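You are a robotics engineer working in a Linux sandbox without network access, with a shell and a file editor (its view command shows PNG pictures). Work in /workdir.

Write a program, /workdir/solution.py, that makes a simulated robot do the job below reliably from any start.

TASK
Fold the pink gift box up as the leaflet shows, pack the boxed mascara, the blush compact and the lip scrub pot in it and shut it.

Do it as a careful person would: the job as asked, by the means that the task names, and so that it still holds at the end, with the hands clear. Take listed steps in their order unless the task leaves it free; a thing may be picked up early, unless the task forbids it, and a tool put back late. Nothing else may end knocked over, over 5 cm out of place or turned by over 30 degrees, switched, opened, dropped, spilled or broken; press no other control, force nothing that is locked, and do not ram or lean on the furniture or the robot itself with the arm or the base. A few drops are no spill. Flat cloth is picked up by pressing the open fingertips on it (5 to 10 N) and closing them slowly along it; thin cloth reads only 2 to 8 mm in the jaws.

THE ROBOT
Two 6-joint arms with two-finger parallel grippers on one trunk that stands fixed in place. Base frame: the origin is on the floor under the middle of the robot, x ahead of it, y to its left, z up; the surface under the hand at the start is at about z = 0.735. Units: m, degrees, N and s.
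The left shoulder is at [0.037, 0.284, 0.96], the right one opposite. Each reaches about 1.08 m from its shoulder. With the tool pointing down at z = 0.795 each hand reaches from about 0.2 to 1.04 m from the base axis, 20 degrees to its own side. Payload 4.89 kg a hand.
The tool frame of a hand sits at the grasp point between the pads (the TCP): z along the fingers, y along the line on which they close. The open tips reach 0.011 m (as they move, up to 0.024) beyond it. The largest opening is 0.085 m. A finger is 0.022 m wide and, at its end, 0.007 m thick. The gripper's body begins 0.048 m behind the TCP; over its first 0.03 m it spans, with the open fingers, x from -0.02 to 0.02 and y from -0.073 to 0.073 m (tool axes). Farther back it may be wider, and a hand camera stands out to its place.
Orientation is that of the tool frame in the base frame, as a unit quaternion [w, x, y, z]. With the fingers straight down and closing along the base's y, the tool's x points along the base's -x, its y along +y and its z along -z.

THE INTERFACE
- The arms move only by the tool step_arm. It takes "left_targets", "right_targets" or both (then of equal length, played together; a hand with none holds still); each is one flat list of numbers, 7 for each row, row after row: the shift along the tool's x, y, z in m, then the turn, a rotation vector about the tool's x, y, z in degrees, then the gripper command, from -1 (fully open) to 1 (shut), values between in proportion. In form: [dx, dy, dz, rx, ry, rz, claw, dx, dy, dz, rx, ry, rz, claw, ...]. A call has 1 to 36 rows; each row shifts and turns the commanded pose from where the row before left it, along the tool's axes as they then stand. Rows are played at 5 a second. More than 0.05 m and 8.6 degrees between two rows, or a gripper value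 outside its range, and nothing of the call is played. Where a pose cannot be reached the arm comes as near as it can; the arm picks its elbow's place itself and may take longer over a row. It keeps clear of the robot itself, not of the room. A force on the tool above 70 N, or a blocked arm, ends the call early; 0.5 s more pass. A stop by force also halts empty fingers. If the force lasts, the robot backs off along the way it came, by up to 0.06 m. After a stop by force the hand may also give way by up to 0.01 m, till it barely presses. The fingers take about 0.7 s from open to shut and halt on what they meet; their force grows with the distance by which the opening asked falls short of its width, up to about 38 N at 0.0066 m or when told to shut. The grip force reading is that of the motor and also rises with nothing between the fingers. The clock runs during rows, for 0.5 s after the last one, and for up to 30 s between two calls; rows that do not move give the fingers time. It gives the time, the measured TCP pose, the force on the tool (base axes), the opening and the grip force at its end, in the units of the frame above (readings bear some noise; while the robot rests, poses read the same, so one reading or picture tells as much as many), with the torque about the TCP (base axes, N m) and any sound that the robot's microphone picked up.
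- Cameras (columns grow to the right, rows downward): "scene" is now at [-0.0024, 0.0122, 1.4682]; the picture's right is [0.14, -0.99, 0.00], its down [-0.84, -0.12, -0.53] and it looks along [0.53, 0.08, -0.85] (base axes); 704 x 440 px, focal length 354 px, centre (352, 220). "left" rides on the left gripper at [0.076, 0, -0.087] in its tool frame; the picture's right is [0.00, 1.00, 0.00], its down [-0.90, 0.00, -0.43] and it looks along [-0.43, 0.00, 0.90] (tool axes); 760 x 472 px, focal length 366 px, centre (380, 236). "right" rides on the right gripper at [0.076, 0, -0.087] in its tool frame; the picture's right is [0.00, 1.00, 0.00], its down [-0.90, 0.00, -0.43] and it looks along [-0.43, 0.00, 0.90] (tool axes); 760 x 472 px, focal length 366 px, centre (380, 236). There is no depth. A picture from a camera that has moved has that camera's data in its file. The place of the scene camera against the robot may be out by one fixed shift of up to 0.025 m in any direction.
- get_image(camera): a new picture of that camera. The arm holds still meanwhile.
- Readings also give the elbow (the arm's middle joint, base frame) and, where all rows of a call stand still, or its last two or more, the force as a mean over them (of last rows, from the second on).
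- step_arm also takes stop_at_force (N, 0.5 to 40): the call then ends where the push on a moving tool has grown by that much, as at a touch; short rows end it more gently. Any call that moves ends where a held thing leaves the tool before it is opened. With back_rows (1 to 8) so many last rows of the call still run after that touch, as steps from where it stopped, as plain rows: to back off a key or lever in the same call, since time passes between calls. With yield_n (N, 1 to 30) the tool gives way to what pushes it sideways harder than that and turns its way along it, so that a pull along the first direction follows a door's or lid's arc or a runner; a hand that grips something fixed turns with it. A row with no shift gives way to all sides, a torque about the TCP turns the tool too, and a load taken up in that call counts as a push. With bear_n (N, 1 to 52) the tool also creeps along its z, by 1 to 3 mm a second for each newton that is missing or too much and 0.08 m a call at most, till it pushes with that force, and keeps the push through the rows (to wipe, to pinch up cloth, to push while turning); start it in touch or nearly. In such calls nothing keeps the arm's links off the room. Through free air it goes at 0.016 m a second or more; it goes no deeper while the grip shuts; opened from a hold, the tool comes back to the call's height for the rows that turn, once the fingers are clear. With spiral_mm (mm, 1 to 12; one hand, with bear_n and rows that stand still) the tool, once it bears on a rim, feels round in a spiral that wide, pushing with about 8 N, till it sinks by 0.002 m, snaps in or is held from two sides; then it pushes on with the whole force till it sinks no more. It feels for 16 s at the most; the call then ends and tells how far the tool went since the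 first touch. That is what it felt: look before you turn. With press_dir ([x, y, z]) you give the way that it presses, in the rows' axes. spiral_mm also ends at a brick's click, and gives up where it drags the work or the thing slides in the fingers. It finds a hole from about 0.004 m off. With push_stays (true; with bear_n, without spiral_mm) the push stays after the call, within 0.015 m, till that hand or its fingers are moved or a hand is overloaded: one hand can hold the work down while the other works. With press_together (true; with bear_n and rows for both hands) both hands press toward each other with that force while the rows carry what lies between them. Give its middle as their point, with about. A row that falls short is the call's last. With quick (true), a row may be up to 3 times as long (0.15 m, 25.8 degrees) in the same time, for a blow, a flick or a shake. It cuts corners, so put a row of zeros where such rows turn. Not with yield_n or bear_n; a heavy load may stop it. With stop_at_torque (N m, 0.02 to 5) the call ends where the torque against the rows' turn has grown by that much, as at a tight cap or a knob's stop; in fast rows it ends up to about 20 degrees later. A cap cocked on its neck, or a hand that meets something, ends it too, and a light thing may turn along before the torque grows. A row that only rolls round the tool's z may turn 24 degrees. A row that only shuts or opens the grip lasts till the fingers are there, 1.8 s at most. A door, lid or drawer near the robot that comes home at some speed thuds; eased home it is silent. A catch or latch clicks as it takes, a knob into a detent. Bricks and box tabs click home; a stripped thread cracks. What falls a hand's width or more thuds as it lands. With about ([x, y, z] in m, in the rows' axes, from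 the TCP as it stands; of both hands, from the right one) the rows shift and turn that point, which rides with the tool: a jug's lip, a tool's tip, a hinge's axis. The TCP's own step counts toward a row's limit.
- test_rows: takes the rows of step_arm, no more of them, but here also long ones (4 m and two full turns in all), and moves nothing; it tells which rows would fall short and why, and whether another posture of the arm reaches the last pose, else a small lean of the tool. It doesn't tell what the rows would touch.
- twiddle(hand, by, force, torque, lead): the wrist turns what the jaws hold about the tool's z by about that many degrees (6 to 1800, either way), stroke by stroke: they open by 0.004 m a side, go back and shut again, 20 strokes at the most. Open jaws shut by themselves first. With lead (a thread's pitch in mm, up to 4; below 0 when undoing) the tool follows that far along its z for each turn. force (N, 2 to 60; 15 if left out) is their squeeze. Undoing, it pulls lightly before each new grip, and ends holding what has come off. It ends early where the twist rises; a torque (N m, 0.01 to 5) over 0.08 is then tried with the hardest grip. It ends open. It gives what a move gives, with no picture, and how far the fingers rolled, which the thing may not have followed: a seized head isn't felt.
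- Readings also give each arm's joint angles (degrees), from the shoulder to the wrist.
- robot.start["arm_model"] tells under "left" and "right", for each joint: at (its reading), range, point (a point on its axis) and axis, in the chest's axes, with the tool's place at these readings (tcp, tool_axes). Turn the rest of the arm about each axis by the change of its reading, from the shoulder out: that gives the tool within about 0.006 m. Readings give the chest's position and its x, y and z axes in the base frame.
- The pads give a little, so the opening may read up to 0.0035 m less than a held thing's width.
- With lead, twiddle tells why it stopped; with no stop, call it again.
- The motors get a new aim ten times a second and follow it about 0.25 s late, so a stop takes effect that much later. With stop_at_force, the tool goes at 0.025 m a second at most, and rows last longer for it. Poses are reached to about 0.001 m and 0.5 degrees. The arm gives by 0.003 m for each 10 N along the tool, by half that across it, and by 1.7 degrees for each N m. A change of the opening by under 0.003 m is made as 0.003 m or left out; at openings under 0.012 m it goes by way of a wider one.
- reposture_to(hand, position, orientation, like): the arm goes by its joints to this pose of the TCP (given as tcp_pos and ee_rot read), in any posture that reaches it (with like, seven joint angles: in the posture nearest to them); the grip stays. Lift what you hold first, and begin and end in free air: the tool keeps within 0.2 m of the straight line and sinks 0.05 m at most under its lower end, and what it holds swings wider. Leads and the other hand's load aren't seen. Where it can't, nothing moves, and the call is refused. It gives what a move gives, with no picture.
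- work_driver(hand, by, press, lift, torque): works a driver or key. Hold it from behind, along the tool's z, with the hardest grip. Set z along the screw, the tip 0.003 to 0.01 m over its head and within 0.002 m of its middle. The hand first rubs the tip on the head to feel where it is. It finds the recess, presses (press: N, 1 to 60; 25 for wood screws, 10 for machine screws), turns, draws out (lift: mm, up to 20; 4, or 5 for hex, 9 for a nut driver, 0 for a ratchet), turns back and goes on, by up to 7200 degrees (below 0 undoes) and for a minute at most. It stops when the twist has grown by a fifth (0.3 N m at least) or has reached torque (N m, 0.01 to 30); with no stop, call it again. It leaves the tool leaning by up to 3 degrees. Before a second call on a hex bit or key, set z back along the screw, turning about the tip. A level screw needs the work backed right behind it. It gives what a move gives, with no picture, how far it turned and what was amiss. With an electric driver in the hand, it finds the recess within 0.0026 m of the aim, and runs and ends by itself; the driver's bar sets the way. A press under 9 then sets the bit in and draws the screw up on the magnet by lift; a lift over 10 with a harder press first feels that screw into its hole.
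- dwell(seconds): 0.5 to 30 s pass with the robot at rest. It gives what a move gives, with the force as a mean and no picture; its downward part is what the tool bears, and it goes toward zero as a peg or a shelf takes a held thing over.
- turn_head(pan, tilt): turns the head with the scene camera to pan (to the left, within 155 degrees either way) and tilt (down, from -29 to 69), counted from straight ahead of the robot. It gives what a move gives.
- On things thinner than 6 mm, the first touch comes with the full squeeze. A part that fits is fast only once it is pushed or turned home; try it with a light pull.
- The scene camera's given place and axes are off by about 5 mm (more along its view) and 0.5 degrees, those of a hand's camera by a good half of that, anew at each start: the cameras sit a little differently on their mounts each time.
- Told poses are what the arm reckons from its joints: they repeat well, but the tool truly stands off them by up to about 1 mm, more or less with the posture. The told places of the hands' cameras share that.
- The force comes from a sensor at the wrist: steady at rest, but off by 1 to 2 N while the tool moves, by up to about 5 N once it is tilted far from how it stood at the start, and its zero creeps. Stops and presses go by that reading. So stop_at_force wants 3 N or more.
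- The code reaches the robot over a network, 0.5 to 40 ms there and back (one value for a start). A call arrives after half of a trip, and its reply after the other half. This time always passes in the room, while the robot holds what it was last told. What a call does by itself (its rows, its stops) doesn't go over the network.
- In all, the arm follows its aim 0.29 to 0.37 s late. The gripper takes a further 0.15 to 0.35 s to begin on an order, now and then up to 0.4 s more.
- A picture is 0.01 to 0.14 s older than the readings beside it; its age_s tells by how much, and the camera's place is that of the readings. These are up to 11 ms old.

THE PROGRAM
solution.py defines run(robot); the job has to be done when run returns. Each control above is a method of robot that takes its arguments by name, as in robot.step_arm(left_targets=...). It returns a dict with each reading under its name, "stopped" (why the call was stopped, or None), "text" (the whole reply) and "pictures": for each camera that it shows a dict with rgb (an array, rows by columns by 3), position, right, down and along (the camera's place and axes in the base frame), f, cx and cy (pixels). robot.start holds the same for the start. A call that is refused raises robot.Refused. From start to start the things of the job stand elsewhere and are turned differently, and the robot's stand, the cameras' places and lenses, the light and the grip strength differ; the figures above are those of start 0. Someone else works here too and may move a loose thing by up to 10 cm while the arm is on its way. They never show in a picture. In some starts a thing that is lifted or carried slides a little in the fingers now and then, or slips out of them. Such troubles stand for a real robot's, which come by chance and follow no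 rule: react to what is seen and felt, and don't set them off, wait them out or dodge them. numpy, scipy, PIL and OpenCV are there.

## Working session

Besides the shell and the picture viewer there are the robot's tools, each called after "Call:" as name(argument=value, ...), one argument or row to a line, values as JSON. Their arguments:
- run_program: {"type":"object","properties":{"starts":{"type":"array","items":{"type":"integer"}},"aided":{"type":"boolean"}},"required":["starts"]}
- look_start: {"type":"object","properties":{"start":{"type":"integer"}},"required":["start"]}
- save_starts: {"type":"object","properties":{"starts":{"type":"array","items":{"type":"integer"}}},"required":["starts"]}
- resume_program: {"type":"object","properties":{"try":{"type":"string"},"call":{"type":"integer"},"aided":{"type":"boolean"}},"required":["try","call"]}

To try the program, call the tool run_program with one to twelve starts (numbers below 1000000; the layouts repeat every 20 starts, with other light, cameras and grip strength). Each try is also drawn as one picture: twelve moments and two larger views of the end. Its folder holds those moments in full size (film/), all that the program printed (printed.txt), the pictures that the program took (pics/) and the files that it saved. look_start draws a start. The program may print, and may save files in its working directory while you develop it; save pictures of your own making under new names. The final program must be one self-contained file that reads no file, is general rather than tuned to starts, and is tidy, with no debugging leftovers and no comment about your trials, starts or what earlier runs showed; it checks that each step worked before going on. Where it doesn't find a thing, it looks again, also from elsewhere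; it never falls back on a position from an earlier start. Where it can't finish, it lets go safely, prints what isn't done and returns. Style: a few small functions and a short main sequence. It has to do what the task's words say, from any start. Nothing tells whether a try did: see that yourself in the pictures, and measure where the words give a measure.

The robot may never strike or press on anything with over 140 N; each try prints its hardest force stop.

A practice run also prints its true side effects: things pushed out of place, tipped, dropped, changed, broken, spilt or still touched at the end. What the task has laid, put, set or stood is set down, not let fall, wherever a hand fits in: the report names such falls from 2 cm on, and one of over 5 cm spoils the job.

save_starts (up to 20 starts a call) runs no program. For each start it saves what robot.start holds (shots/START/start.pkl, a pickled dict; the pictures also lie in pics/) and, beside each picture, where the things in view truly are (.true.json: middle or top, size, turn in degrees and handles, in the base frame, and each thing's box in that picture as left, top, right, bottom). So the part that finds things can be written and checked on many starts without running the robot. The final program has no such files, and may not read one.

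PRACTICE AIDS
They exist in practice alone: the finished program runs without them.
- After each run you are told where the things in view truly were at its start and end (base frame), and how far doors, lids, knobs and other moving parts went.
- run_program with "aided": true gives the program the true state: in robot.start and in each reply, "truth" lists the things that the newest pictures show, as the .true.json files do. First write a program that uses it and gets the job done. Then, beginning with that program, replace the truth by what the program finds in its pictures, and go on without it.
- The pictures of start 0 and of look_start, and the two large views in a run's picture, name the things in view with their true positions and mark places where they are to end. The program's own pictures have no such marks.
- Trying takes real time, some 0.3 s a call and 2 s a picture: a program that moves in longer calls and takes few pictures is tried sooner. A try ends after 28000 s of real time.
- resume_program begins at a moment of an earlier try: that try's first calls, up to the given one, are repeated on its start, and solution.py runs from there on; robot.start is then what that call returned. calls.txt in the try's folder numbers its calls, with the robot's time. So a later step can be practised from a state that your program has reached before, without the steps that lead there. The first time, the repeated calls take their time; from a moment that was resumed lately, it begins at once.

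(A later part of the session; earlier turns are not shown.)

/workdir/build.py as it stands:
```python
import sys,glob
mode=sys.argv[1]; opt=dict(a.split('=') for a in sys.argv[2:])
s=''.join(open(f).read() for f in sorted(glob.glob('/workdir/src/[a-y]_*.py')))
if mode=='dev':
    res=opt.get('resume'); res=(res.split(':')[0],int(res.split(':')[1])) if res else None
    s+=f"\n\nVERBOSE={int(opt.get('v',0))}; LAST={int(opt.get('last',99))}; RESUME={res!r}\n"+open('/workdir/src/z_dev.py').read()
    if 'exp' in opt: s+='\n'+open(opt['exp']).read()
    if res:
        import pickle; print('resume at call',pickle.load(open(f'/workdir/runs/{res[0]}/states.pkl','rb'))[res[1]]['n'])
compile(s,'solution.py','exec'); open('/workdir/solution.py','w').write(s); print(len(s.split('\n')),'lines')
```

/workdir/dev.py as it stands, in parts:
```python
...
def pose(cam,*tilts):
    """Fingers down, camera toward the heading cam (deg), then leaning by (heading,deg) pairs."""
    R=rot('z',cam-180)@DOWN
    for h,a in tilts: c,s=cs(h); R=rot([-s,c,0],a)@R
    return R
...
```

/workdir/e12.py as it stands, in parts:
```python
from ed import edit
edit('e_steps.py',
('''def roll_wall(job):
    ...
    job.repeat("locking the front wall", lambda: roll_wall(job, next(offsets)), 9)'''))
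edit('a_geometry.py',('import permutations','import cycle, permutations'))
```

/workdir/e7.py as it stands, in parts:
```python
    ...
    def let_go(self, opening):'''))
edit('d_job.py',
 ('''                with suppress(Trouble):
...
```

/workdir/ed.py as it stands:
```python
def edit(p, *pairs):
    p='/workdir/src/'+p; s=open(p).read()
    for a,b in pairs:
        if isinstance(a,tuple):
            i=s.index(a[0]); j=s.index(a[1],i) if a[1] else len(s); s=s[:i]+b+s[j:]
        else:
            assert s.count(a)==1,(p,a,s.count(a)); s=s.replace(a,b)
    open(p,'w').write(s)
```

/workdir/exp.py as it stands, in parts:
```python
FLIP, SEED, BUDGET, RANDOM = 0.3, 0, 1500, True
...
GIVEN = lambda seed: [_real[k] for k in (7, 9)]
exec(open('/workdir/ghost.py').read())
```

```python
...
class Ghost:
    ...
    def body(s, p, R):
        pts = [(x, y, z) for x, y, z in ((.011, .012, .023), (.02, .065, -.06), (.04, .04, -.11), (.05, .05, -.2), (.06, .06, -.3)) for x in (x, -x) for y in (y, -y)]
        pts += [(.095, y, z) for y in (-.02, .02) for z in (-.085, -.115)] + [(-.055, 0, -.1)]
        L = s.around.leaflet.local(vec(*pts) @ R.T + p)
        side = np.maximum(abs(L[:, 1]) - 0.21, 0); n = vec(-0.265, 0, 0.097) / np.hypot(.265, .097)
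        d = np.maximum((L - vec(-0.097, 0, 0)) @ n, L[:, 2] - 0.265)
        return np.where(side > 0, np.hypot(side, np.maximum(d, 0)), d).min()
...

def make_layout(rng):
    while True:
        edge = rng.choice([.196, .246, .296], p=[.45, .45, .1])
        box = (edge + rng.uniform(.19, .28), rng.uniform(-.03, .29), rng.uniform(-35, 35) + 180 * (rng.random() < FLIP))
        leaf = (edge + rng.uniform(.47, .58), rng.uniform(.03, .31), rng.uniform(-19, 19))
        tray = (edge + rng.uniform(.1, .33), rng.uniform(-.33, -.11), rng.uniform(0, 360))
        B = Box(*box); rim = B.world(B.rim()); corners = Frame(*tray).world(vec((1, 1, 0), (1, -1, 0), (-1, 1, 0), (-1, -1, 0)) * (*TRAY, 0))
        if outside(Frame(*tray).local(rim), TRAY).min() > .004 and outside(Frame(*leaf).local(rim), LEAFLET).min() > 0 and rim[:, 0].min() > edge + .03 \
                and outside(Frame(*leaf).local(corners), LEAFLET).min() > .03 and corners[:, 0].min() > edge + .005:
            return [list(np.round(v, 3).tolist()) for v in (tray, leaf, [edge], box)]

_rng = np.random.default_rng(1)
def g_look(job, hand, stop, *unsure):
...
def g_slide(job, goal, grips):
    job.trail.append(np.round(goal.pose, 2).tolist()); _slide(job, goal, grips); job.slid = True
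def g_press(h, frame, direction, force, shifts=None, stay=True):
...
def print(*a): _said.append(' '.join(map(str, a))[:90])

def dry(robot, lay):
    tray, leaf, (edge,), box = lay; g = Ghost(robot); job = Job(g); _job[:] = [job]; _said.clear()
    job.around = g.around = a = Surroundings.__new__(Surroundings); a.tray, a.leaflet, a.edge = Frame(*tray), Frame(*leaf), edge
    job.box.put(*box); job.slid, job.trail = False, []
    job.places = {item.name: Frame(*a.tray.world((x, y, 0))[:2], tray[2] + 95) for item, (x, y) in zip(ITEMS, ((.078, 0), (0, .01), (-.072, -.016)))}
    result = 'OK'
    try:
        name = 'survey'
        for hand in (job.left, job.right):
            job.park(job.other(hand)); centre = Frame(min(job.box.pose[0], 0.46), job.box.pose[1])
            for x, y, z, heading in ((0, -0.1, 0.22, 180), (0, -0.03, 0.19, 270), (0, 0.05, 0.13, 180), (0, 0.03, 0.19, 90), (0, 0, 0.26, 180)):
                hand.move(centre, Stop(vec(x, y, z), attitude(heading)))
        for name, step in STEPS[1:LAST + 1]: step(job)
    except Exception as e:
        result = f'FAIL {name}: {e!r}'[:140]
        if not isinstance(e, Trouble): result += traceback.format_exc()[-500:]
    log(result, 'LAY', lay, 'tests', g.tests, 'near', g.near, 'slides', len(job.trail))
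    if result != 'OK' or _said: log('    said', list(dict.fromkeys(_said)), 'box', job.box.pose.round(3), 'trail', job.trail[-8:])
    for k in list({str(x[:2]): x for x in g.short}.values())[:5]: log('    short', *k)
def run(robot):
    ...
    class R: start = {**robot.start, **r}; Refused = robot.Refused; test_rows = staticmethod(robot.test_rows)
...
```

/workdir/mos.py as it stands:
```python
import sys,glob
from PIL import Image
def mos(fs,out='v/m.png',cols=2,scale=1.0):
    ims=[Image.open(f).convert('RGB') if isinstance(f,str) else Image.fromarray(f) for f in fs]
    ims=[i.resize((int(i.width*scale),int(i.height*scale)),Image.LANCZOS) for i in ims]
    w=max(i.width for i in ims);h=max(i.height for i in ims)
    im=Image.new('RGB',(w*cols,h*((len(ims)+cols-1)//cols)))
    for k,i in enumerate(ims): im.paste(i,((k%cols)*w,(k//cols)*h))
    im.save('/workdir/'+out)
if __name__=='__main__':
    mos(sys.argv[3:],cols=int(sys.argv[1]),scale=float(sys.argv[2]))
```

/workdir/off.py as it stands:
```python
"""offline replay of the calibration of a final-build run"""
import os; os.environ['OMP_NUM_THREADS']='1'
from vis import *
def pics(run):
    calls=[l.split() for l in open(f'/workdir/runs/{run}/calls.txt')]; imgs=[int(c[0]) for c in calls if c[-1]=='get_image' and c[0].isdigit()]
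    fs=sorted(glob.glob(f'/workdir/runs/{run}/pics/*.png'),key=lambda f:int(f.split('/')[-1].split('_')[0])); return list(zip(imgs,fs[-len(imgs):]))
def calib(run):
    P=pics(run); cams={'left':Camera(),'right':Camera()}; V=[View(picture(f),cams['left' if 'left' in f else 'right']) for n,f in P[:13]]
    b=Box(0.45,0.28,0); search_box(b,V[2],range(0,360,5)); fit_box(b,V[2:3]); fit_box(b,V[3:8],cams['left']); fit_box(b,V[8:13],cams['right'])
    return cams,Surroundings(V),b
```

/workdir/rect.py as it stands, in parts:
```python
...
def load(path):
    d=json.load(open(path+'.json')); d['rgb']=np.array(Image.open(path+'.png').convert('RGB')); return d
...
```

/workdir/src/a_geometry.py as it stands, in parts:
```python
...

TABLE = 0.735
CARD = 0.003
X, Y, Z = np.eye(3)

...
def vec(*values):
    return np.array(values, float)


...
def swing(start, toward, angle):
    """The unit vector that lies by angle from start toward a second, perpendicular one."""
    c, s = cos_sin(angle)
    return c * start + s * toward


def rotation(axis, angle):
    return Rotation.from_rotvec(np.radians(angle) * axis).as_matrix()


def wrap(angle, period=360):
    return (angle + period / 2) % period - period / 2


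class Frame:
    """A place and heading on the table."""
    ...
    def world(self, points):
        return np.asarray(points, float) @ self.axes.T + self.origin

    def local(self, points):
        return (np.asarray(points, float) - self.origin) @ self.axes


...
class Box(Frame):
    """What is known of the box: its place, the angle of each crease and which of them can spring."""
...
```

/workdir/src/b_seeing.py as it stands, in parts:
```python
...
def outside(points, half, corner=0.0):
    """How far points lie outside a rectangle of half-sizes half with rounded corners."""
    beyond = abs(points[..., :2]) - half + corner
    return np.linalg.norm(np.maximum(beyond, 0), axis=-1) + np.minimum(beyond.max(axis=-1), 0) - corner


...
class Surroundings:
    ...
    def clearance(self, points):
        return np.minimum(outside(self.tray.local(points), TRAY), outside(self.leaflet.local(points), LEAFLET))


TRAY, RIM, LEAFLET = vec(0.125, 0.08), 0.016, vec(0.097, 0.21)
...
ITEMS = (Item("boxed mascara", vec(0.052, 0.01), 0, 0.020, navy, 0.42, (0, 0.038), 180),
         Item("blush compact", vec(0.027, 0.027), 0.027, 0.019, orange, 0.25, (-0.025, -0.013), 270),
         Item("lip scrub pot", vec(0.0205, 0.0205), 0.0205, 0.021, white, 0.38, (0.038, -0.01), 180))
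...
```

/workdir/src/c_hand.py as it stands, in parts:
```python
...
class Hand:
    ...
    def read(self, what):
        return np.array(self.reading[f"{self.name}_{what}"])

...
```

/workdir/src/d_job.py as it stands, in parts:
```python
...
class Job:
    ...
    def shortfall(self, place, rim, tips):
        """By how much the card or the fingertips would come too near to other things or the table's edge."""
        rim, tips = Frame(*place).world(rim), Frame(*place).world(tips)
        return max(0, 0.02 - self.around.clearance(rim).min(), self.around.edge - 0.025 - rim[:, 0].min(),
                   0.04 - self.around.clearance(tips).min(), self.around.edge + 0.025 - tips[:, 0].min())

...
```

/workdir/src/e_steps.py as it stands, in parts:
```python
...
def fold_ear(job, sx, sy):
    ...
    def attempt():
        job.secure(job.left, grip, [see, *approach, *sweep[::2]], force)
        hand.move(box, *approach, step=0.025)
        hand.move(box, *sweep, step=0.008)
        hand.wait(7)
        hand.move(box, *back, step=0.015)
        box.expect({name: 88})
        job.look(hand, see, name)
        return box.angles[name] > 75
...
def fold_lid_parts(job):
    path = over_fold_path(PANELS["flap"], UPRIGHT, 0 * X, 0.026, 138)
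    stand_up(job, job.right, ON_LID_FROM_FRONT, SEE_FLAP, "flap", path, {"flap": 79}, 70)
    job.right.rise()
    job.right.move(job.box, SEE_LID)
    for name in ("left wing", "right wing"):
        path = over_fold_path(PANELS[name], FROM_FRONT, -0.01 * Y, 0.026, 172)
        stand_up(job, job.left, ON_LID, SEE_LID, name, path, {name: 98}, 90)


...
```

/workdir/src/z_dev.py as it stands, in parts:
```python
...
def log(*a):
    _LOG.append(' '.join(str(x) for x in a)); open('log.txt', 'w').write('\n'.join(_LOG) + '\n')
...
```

View /workdir/plat.png

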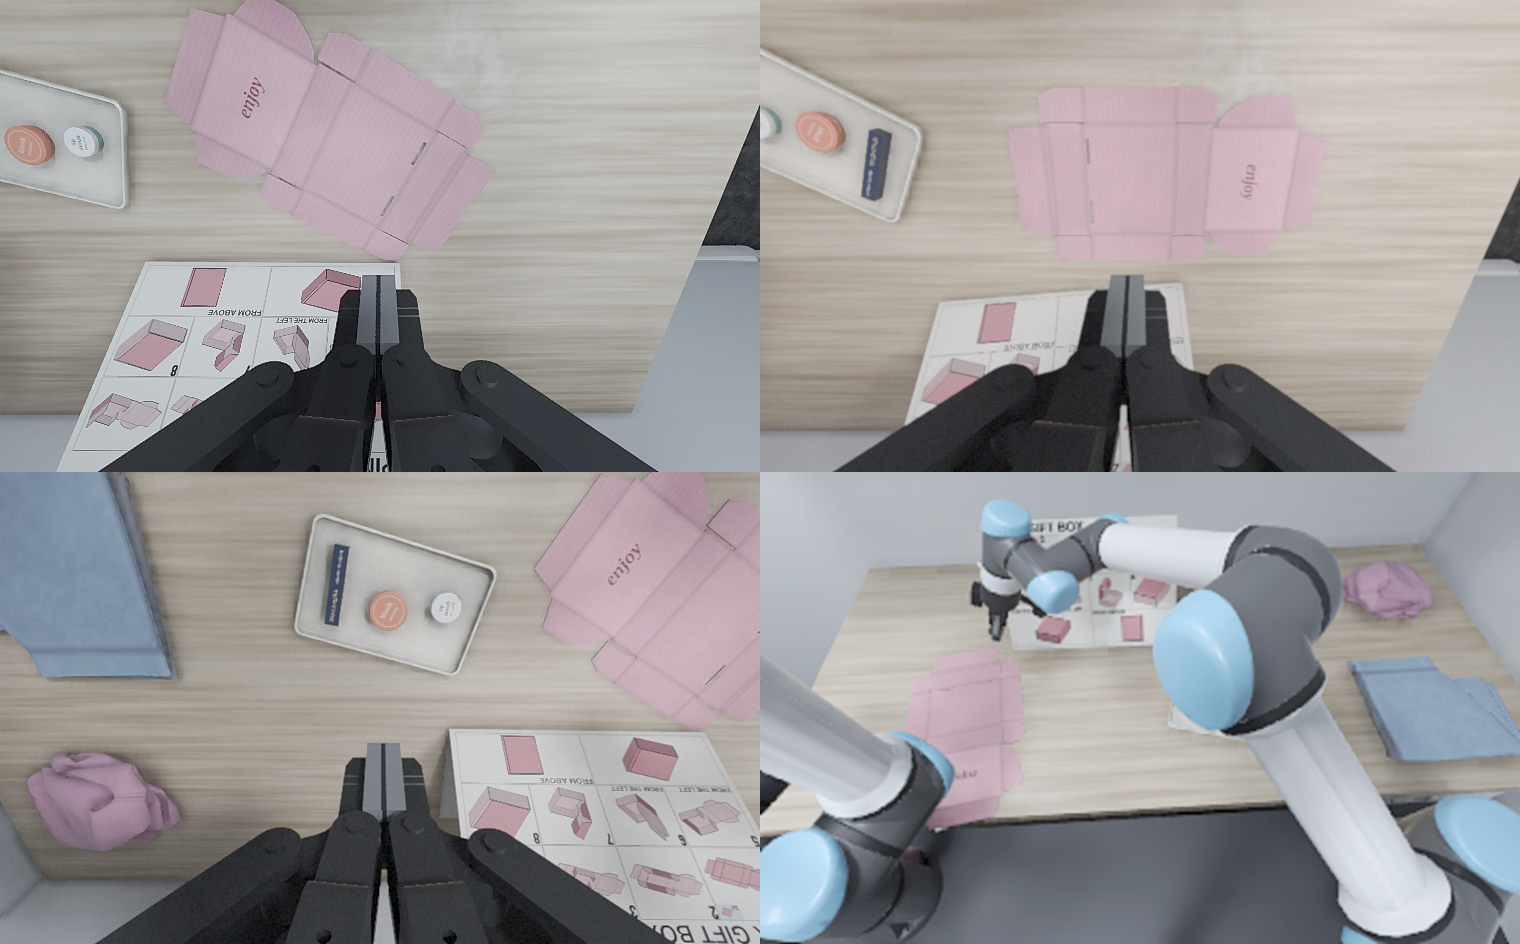

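```bash
cd /workdir && grep -E "slide|look" runs/059_start9/log.txt | head -24 | cut -c1-150; python - <<'EOF'
from off import *
import glob
fs=[glob.glob(f'shots/{s}/pics/*scene.png')[0] for s in (9,4,1)]
P=pics('082_start204'); fs.append(P[0][1])
M=Image.new('RGB',(1520,944))
for i,f in enumerate(fs):
    im=Image.open(f).convert('RGB'); M.paste(im,((i%2)*760,(i//2)*472)); j=json.load(open(f[:-4]+'.json')); print(f,{k:np.round(j[k],3).tolist() for k in ('position','right','down','along','f','cx','cy')})
M=M.point(lambda v:int(255*(v/255)**0.55)); M.save('plat.png')
EOF
```

```text
 #48 slide [  0.461   0.258 150.359] -> [  0.42    0.26  150.359] tests 2 [[-0.11, -0.1], [0.1, 0.17]]
 #64 110s look r  (0.421,0.260,150.1) a=0.98/332 err(0.2,2.2,-0.1)
 #66 slide [  0.421   0.26  150.127] -> [  0.421   0.26  124.127] tests 4 [[0.11, -0.1], [-0.1, 0.17]]
 #82 143s look r  (0.424,0.261,124.6) a=0.98/286 err(-0.1,2.5,-0.1)
 #84 slide [  0.424   0.261 124.597] -> [ 0.424  0.261 98.597] tests 6 [[0.11, -0.1], [-0.1, 0.17]]
 #100 176s look r  (0.444,0.252,107.8) a=0.99/284 err(-0.6,2.0,-0.2)
 #102 slide [  0.444   0.252 107.804] -> [  0.42    0.26  107.804] tests 8 [[0.11, -0.1], [-0.1, 0.17]]
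 #118 206s look r  (0.444,0.253,108.0) a=0.99/284 err(-0.7,1.8,-0.2)
 #120 slide [  0.444   0.253 108.012] -> [  0.42    0.26  108.012] tests 10 [[0.11, -0.1], [-0.1, 0.17]]
 #136 237s look r  (0.444,0.254,108.2) a=0.99/285 err(-0.5,1.9,-0.2)
 #138 slide [  0.444   0.254 108.191] -> [  0.42    0.26  108.191] tests 12 [[0.11, -0.1], [-0.1, 0.17]]
 #154 267s look r  (0.444,0.255,108.1) a=0.99/285 err(-0.7,1.7,-0.1)
 #156 slide [  0.444   0.255 108.099] -> [  0.42    0.26  108.099] tests 14 [[0.11, -0.1], [-0.1, 0.17]]
 #172 297s look r  (0.443,0.255,108.1) a=0.97/281 err(-1.0,1.7,-0.2)
 #174 slide [  0.443   0.255 108.06 ] -> [  0.42   0.26 108.06] tests 16 [[0.11, -0.1], [-0.1, 0.17]]
 #190 327s look r  (0.443,0.256,107.9) a=0.97/283 err(-1.0,1.7,-0.1)
 #192 slide [  0.443   0.256 107.852] -> [  0.42    0.26  107.852] tests 18 [[0.11, -0.1], [-0.1, 0.17]]
 #208 357s look r  (0.443,0.257,107.6) a=0.98/282 err(-0.6,1.8,-0.1)
 #210 slide [  0.443   0.257 107.609] -> [  0.42    0.26  107.609] tests 20 [[0.11, -0.1], [-0.1, 0.17]]
 #226 387s look r  (0.444,0.258,107.6) a=1.00/283 err(-0.5,2.0,-0.2)
 #228 slide [  0.444   0.258 107.614] -> [  0.42    0.26  107.614] tests 22 [[0.11, -0.1], [-0.1, 0.17]]
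 #244 418s look r  (0.443,0.258,107.5) a=0.97/281 err(-0.9,1.6,-0.3)
 #246 slide [  0.443   0.258 107.46 ] -> [  0.42   0.26 107.46] tests 24 [[0.11, -0.1], [-0.1, 0.17]]
 #262 448s look r  (0.444,0.258,107.5) a=1.00/283 err(-0.5,2.0,-0.1)
shots/9/pics/000_scene.png {'position': [-0.002, 0.003, 1.468], 'right': [0.031, -1.0, 0.0], 'down': [-0.849, -0.027, -0.528], 'along': [0.528, 0.016, -0.849], 'f': 298.4, 'cx': 352.0, 'cy': 220.0}
shots/4/pics/000_scene.png {'position': [0.0, 0.005, 1.47], 'right': [0.061, -0.998, 0.0], 'down': [-0.831, -0.05, -0.554], 'along': [0.553, 0.034, -0.832], 'f': 362.4, 'cx': 352.0, 'cy': 220.0}
shots/1/pics/000_scene.png {'position': [0.005, -0.011, 1.475], 'right': [-0.117, -0.993, 0.0], 'down': [-0.794, 0.094, -0.6], 'along': [0.596, -0.07, -0.8], 'f': 262.3, 'cx': 352.0, 'cy': 220.0}
/workdir/runs/082_start204/pics/006_right.png {'position': [0.411, -0.113, 1.266], 'right': [1.0, 0.004, -0.002], 'down': [0.005, -0.904, 0.428], 'along': [-0.0, -0.428, -0.904], 'f': 365.7, 'cx': 380.0, 'cy': 236.0}
```

View /workdir/plat.png

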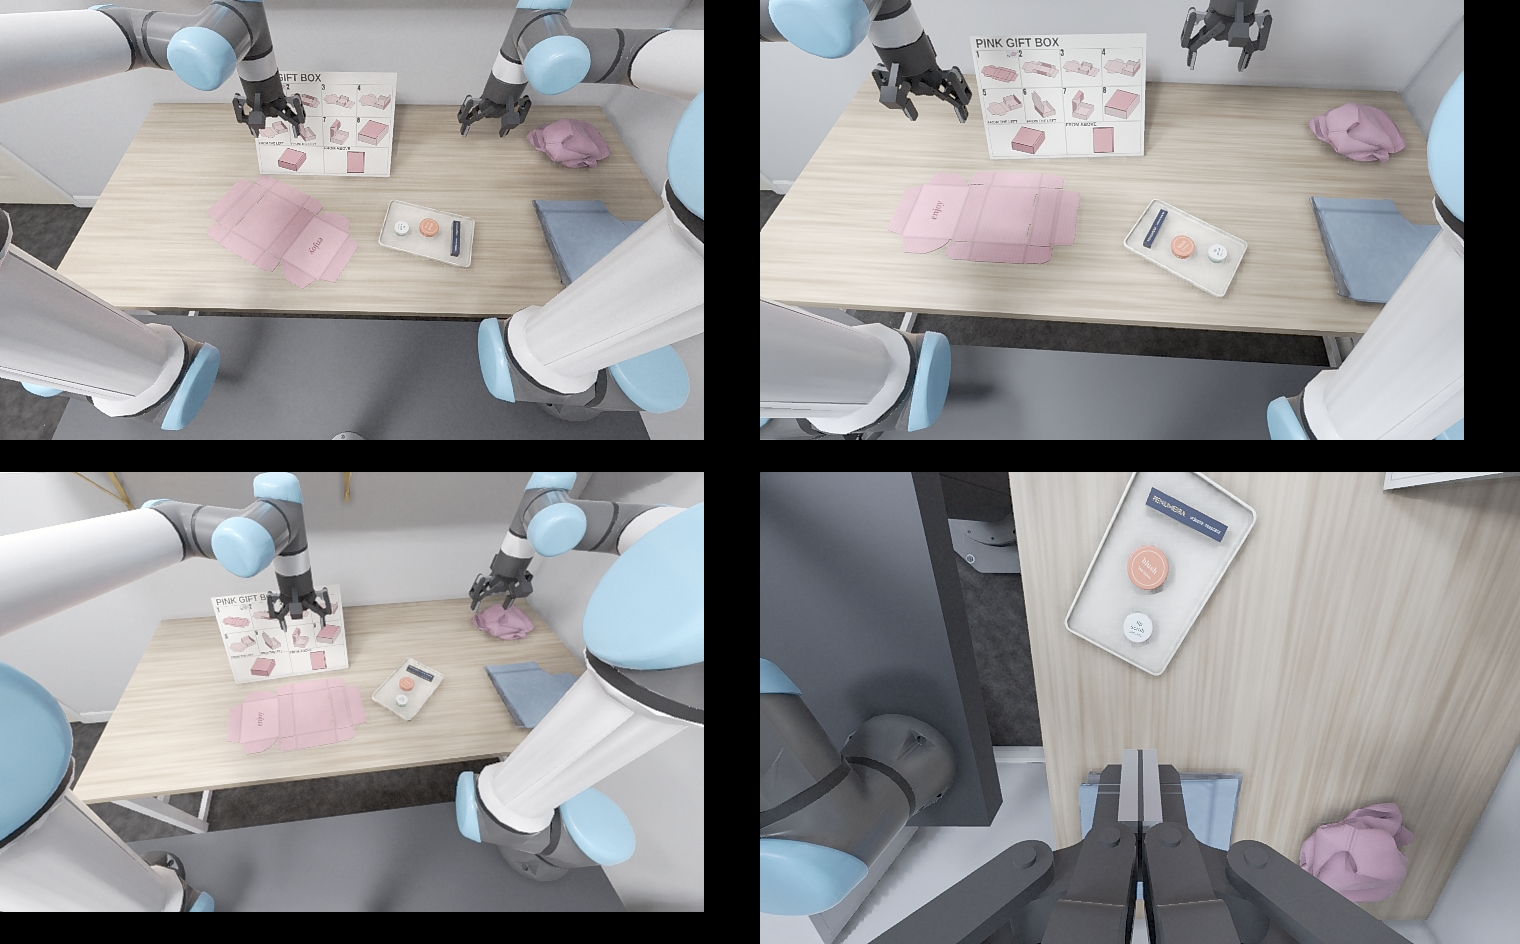

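```bash
cd /workdir && cat > bfs.py <<'EOF'
from vis import *
from scipy import ndimage
src=open('ghost.py').read(); FLIP=1.0
exec(src[src.index('def make_layout'):src.index('_rng = np')])
rng=np.random.default_rng(3); rim=Box(0,0,0).rim()
from scipy.spatial import ConvexHull
rim=rim[np.unique(np.round(rim[:,:2],3),axis=0,return_index=True)[1]][::2]
xs,ys,yaws=np.arange(.2,.66,.01),np.arange(-.06,.56,.02),np.arange(0,360,6)
G=np.stack(np.meshgrid(xs,ys,[TABLE],indexing='ij'),-1)[:,:,0]
res=[]
for n in range(60):
    tray,leaf,(edge,),box=make_layout(rng); T,L=Frame(*tray),Frame(*leaf); clr=[];xm=[]
    for yaw in yaws:
        pts=G[:,:,None]+rim@rotation(Z,yaw).T
        clr.append(np.minimum(outside(T.local(pts),TRAY),outside(L.local(pts),LEAFLET)).min(-1)); xm.append(pts[...,0].min(-1))
    clr,xm=np.array(clr),np.array(xm); row=[]
    for xmin,ymax,m in ((edge-.025,.435,.008),(.17,.435,.008),(.17,.435,0),(.17,.5,.008)):
        free=(clr>m)&(xm>xmin)&(G[None,:,:,1]<ymax)
        row.append((all(free[k].any() for k in range(0,31)), all(free[k].any() for k in range(30,60))))
    res.append(row)
res=np.array(res); print('cw',res[:,:,0].mean(0),'ccw',res[:,:,1].mean(0),'either',res.any(2).mean(0))
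EOF
time python bfs.py
```

```text
cw [0.75   0.9167 0.95   0.9667] ccw [0.75   0.9333 0.95   0.95  ] either [0.7833 0.9333 0.95   0.9667]
real	4m2.051s
user	3m32.055s
sys	0m27.747s
```

```bash
cd /workdir && cp -r src src_bak9 && python - <<'EOF'
from ed import edit
edit('d_job.py',('''        """By how much the card or the fingertips would come too near to other things or the table's edge."""
        rim, tips = Frame(*place).world(rim), Frame(*place).world(tips)
        return max(0, 0.02 - self.around.clearance(rim).min(), self.around.edge - 0.025 - rim[:, 0].min(),''',
'''        """By how much the card or the fingertips would come too near to other things, the trunk or the table's edge."""
        rim, tips = Frame(*place).world(rim), Frame(*place).world(tips)
        return max(0, 0.02 - self.around.clearance(rim).min(), TRUNK_FRONT + 0.02 - rim[:, 0].min(),'''))
edit('a_geometry.py',('TABLE = 0.735\n','TABLE = 0.735\nTRUNK_FRONT = 0.16\n'))
edit('e_steps.py',('[see, *approach, *sweep[::2]], force)','[see, *approach, *sweep[::2], *back[::2]], force)'))
s=open('ghost.py').read()
a,b=s.index('        pts = [(x, y, z)'),s.index('        d = np.maximum((L')
s=s[:a]+'''        pts = [(x, y, z) for x, y, z in ((.011, .007, .023), (.014, .028, -.022), (.019, .061, -.066)) for x in (x, -x) for y in (y, -y)]
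        pts += [(r * np.cos(a), r * np.sin(a), z) for r, z in ((.038, -.105), (.04, -.2), (.06, -.28)) for a in np.arange(12) * np.pi / 6]
        pts += [(.095, y, z) for y in (-.02, .02) for z in (-.085, -.115)] + [(-.055, 0, -.1)]
        L = s.around.leaflet.local(vec(*pts) @ R.T + p)
        side = np.maximum(abs(L[:, 1]) - 0.21, 0); n = vec(-0.265, 0, 0.134) / np.hypot(.265, .134)
'''+s[b:]
s=s.replace("""    job.trail.append(np.round(goal.pose, 2).tolist());""","""    rim = job.box.rim(); way = vec(*(goal.pose - job.box.pose)[:2], wrap(goal.pose[2] - job.box.pose[2]))
    job.swept = min(job.swept, *[round(float(job.around.clearance(Frame(*job.box.pose + k * way).world(rim)).min()), 3) for k in np.linspace(0.1, 1, 10)])
    job.trail.append(np.round(goal.pose, 2).tolist());""")
s=s.replace("job.slid, job.trail = False, []","job.slid, job.trail, job.swept = False, [], 9").replace("'slides', len(job.trail))","'slides', len(job.trail), 'swept', job.swept)")
s=s.replace("    result = 'OK'\n","""    k = ITEMS[_rng.integers(3)].name; p = job.places[k].pose; d = swing(X, Y, _rng.uniform(0, 360)) * _rng.uniform(.03, .1)
    if p[0] + d[0] > edge + .05: job.places[k] = Frame(p[0] + d[0], p[1] + d[1], p[2] + _rng.uniform(-30, 30))
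    result = 'OK'
""")
open('ghost.py','w').write(s)
EOF
cat > exp.py <<'EOF'
FLIP, SEED, BUDGET, RANDOM = 1.0, 0, 900, True
GIVEN = lambda seed: []
exec(open('/workdir/ghost.py').read())
EOF
cat > gsum.py <<'EOF'
import sys,glob,re
L=[l for f in sorted(glob.glob(f'runs/{sys.argv[1]}_start*/log.txt')) for l in open(f)]
ok=[l for l in L if l.startswith('OK')]; print('ok',len(ok),'fail',sum(l.startswith('FAIL') for l in L))
near=sorted((float(re.search(r'near \((.*?),',l).group(1)),re.search(r"\[('.*?')\]\)",l).group(1)) for l in ok); print('near',near[:6])
print('swept',sorted(float(l.split('swept')[1]) for l in ok)[:10], 'slides max', max(int(l.split('slides')[1].split()[0]) for l in ok))
for i,l in enumerate(L):
    if l.startswith(('FAIL','    ')) or (i+1<len(L) and L[i+1].startswith('    ')): print(re.sub(r' tests .*','',l.rstrip())[:int(sys.argv[2]) if len(sys.argv)>2 else 330])
EOF
python build.py dev last=1 exp=exp.py
```

```text
1402 lines
```

Call:
run_program(
  starts=[7,1],
  aided=true,
)

```text
start 7: the program ran to its end; ended at 249 s after 5026 calls; force stops 0; side effects: none; picture: runs/086_start7/film.png
truly, at the start (base frame, m): pink gift box middle [0.433, 0.191, 0.736], turned 12.0 degrees; boxed mascara middle [0.433, -0.228, 0.749], turned -130.0 degrees; pink gift box inside top [0.433, 0.193, 0.738], turned 12.0 degrees; blush compact middle [0.388, -0.166, 0.748], turned -147.0 degrees; lip scrub pot middle [0.318, -0.131, 0.749], turned -126.0 degrees; gift box leaflet middle [0.668, 0.203, 0.868], turned -84.0 degrees; pink gift box right front ear middle [0.558, 0.122, 0.736], turned to -0.0 degrees (shut 90.0, open 0.0); pink gift box right side middle [0.54, 0.213, 0.736], turned to -0.0 degrees (shut 90.0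, open 0.0); pink gift box front wall middle [0.452, 0.102, 0.736], turned to -0.0 degrees (shut 90.0, open 0.0); pink gift box wall top middle [0.457, 0.074, 0.736], turned to -0.0 degrees (shut 90.0, open 0.0); pink gift box inner wall middle [0.463, 0.047, 0.736], turned to 0.0 degrees (shut 90.0, open 0.0); pink gift box right back ear middle [0.521, 0.302, 0.736], turned to 0.0 degrees (shut 90.0, open 0.0); pink gift box back wall middle [0.415, 0.28, 0.736], turned to -0.0 degrees (shut 90.0, open 0.0); pink gift box left front ear middle [0.346, 0.079, 0.736], turned to -0.0 degrees (shut 90.0, open 0.0); pink gift box left side middle [0.327, 0.169, 0.736], turned to -0.0 degrees (shut 90.0, open 0.0); pink gift box right lid wing middle [0.493, 0.387, 0.736], turned to 0.0 degrees (shut 90.0, open 0.0)
truly, at the end (base frame, m): pink gift box middle [0.433, 0.191, 0.736], turned 12.0 degrees; boxed mascara middle [0.433, -0.228, 0.749], turned -130.0 degrees; pink gift box inside top [0.433, 0.193, 0.738], turned 12.0 degrees; blush compact middle [0.388, -0.166, 0.748], turned -147.0 degrees; lip scrub pot middle [0.318, -0.131, 0.749], turned -126.0 degrees; pink gift box lid flap middle [0.381, 0.444, 0.736], turned to 0.0 degrees (shut 90.0, open 0.0); pink gift box lid middle [0.398, 0.365, 0.736], turned to -0.0 degrees (shut 90.0, open 0.0); pink gift box right lid wing middle [0.493, 0.387, 0.736], turned to 0.0 degrees (shut 90.0, open 0.0); spares tray middle [0.378, -0.173, 0.743], turned -135.0 degrees; pink gift box back wall middle [0.415, 0.28, 0.736], turned to -0.0 degrees (shut 90.0, open 0.0); pink gift box left lid wing middle [0.301, 0.348, 0.736], turned to 0.0 degrees (shut 90.0, open 0.0); pink gift box right back ear middle [0.521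, 0.302, 0.736], turned to 0.0 degrees (shut 90.0, open 0.0); pink gift box left back ear middle [0.309, 0.258, 0.736], turned to 0.0 degrees (shut 90.0, open 0.0); pink gift box right side middle [0.54, 0.213, 0.736], turned to -0.0 degrees (shut 90.0, open 0.0); gift box leaflet middle [0.668, 0.203, 0.868], turned -84.0 degrees; pink gift box left side middle [0.327, 0.169, 0.736], turned to -0.0 degrees (shut 90.0, open 0.0)
truly, parts that move: pink gift box right front ear turns from 90 (shut) to 0 (open) degrees: -0 at the start, -0 to -0 on the way, -0 at the end; pink gift box right side turns from 90 (shut) to 0 (open) degrees: -0 at the start, -0 to -0 on the way, -0 at the end; pink gift box front wall turns from 90 (shut) to 0 (open) degrees: -0 at the start, -0 to -0 on the way, -0 at the end; pink gift box wall top turns from 90 (shut) to 0 (open) degrees: -0 at the start, -0 to -0 on the way, -0 at the end; pink gift box inner wall turns from 90 (shut) to 0 (open) degrees: 0 at the start, 0 to 0 on the way, 0 at the end; pink gift box right back ear turns from 90 (shut) to 0 (open) degrees: 0 at the start, 0 to 0 on the way, 0 at the end; pink gift box back wall turns from 90 (shut) to 0 (open) degrees: -0 at the start, -0 to -0 on the way, -0 at the end; pink gift box left front ear turns from 90 (shut) to 0 (open) degrees: -0 at the start, -0 to -0 on the way, -0 at the end

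start 1: the program ran to its end; ended at 351 s after 4587 calls; force stops 0; side effects: none; picture: runs/086_start1/film.png
truly, at the start (base frame, m): pink gift box middle [0.518, 0.07, 0.736], turned 4.0 degrees; boxed mascara middle [0.63, -0.332, 0.749], turned -130.0 degrees; pink gift box inside top [0.518, 0.072, 0.738], turned 4.0 degrees; blush compact middle [0.585, -0.27, 0.748], turned -147.0 degrees; lip scrub pot middle [0.514, -0.235, 0.749], turned -126.0 degrees; pink gift box right side middle [0.626, 0.078, 0.736], turned to -0.0 degrees (shut 90.0, open 0.0); pink gift box front wall middle [0.525, -0.021, 0.736], turned to -0.0 degrees (shut 90.0, open 0.0); gift box leaflet middle [0.777, 0.146, 0.868], turned -86.0 degrees; pink gift box right front ear middle [0.633, -0.014, 0.736], turned to -0.0 degrees (shut 90.0, open 0.0); pink gift box wall top middle [0.527, -0.049, 0.736], turned to -0.0 degrees (shut 90.0, open 0.0); pink gift box back wall middle [0.511, 0.161, 0.736], turned to -0.0 degrees (shut 90.0, open 0.0); pink gift box right back ear middle [0.619, 0.168, 0.736], turned to 0.0 degrees (shut 90.0, open 0.0); pink gift box inner wall middle [0.529, -0.076, 0.736], turned to -0.0 degrees (shut 90.0, open 0.0); pink gift box left side middle [0.409, 0.062, 0.736], turned to -0.0 degrees (shut 90.0, open 0.0); spares tray middle [0.575, -0.277, 0.743], turned -135.0 degrees; pink gift box left front ear middle [0.416, -0.03, 0.736], turned to -0.0 degrees (shut 90.0, open 0.0)
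truly, at the end (base frame, m): pink gift box middle [0.518, 0.07, 0.736], turned 4.0 degrees; boxed mascara middle [0.63, -0.332, 0.749], turned -130.0 degrees; pink gift box inside top [0.518, 0.072, 0.738], turned 4.0 degrees; blush compact middle [0.585, -0.27, 0.748], turned -147.0 degrees; lip scrub pot middle [0.514, -0.235, 0.749], turned -126.0 degrees; pink gift box lid flap middle [0.499, 0.328, 0.736], turned to 0.0 degrees (shut 90.0, open 0.0); spares tray middle [0.575, -0.277, 0.743], turned -135.0 degrees; pink gift box left lid wing middle [0.407, 0.242, 0.736], turned to 0.0 degrees (shut 90.0, open 0.0); pink gift box lid middle [0.505, 0.247, 0.736], turned to -0.0 degrees (shut 90.0, open 0.0); pink gift box inner wall middle [0.529, -0.076, 0.736], turned to -0.0 degrees (shut 90.0, open 0.0); pink gift box left front ear middle [0.416, -0.03, 0.736], turned to -0.0 degrees (shut 90.0, open 0.0); pink gift box wall top middle [0.527, -0.049, 0.736], turned to -0.0 degrees (shut 90.0, open 0.0); pink gift box right lid wing middle [0.602, 0.257, 0.736], turned to 0.0 degrees (shut 90.0, open 0.0); pink gift box front wall middle [0.525, -0.021, 0.736], turned to -0.0 degrees (shut 90.0, open 0.0); pink gift box left back ear middle [0.403, 0.152, 0.736], turned to 0.0 degrees (shut 90.0, open 0.0); pink gift box back wall middle [0.511, 0.161, 0.736], turned to -0.0 degrees (shut 90.0, open 0.0)
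truly, parts that move: pink gift box right side turns from 90 (shut) to 0 (open) degrees: -0 at the start, -0 to -0 on the way, -0 at the end; pink gift box front wall turns from 90 (shut) to 0 (open) degrees: -0 at the start, -0 to -0 on the way, -0 at the end; pink gift box right front ear turns from 90 (shut) to 0 (open) degrees: -0 at the start, -0 to -0 on the way, -0 at the end; pink gift box wall top turns from 90 (shut) to 0 (open) degrees: -0 at the start, -0 to -0 on the way, -0 at the end; pink gift box back wall turns from 90 (shut) to 0 (open) degrees: -0 at the start, -0 to -0 on the way, -0 at the end; pink gift box right back ear turns from 90 (shut) to 0 (open) degrees: 0 at the start, 0 to 0 on the way, 0 at the end; pink gift box inner wall turns from 90 (shut) to 0 (open) degrees: -0 at the start, -0 to -0 on the way, -0 at the end; pink gift box left side turns from 90 (shut) to 0 (open) degrees: -0 at the start, -0 to -0 on the way, -0 at the end
```

```bash
cd /workdir; python gsum.py 086
```

```text
ok 62 fail 4
near [(-0.012, "'g_slide', 'slide', 'move_together'"), (-0.009, "'slide', 'hold', 'g'"), (0.002, "'g_slide', 'slide', 'move_together'"), (0.004, "'g_slide', 'slide', 'move_together'"), (0.004, "'g_slide', 'slide', 'move_together'"), (0.004, "'g_slide', 'slide', 'move_together'")]
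swept [-0.03, -0.028, -0.012, -0.008, -0.007, -0.006, -0.002, 0.001, 0.002, 0.003] slides max 16
FAIL turning the blank: Trouble('turning the blank did not work') LAY [[0.327, -0.223, 107.254], [0.722, 0.178, 3.139], [0.196], [0.412, 0.173, 208.312]]
    said ['turning the blank: there is no room to turn the blank'] box [  0.434   0.216 128.919] trail [[0.4, 0.22, -151.69], [0.4, 0.22, -177.26], [0.4, 0.22, 156.6], [0.43, 0.22, 155.84], [0.43, 0.22, 128.96]]
FAIL turning the blank: Trouble('turning the blank did not work') LAY [[0.358, -0.264, 229.951], [0.724, 0.2, 17.646], [0.196], [0.475, 0.076, 210.347]]
    said ['turning the blank: there is no room to turn the blank'] box [  0.419   0.183 132.256] trail [[0.42, 0.2, -149.65], [0.42, 0.2, -176.61], [0.43, 0.2, 156.85], [0.42, 0.18, 158.07], [0.42, 0.18, 131.34]]
FAIL turning the blank: Trouble('turning the blank did not work') LAY [[0.494, -0.178, 354.192], [0.701, 0.237, 14.162], [0.196], [0.389, 0.24, 175.585]]
    said ['turning the blank: there is no room to turn the blank'] box [  0.389   0.237 151.882] trail [[0.39, 0.24, 149.59]]
FAIL turning the blank: Trouble('turning the blank did not work') LAY [[0.344, -0.22, 234.04], [0.708, 0.224, 6.828], [0.196], [0.403, 0.233, 186.615]]
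    said ['turning the blank: there is no room to turn the blank'] box [  0.407   0.234 135.825] trail [[0.4, 0.23, 160.62], [0.4, 0.23, 134.94]]
OK LAY [[0.523, -0.258, 22.84], [0.716, 0.142, 11.479], [0.196], [0.413, 0.258, 197.905]]
    said ['turning the blank: a pose is out of reach'] box [ 0.44   0.017 -0.302] trail [[0.44, 0.42, 90.88], [0.45, 0.0, 91.16], [0.45, 0.0, 65.16], [0.45, 0.02, 65.59], [0.46, 0.02, 39.56], [0.45, 0.02, 13.52], [0.44, 0.02, 13.47], [0.44, 0.02, 0.0]]
    short True ['slide:735', 'move_together:590'] left hand would fall short: row 4, 5, 6, 7, 8 (row 4: the arm would meet the robot's body; short by 0.043 m and 0.0 degrees; another posture of the arm reaches the last pose) [[0.28, 0.06, 0.77], [0.55, -0.16, 0.77]]
```

```bash
cd /workdir && python - <<'EOF'
from ed import edit
edit('e_steps.py',('-0.01 * Y, 0.026, 172)','-0.01 * Y, 0.026, 163)'),('path, {name: 98}, 90)','path, {name: 94}, 88)'))
EOF
cat > exp.py <<'EOF'
FLIP, SEED, BUDGET, RANDOM = 0.05, 11, 1700, True
GIVEN = lambda seed: []
exec(open('/workdir/ghost.py').read())
EOF
python build.py dev exp=exp.py
```

```text
1402 lines
```

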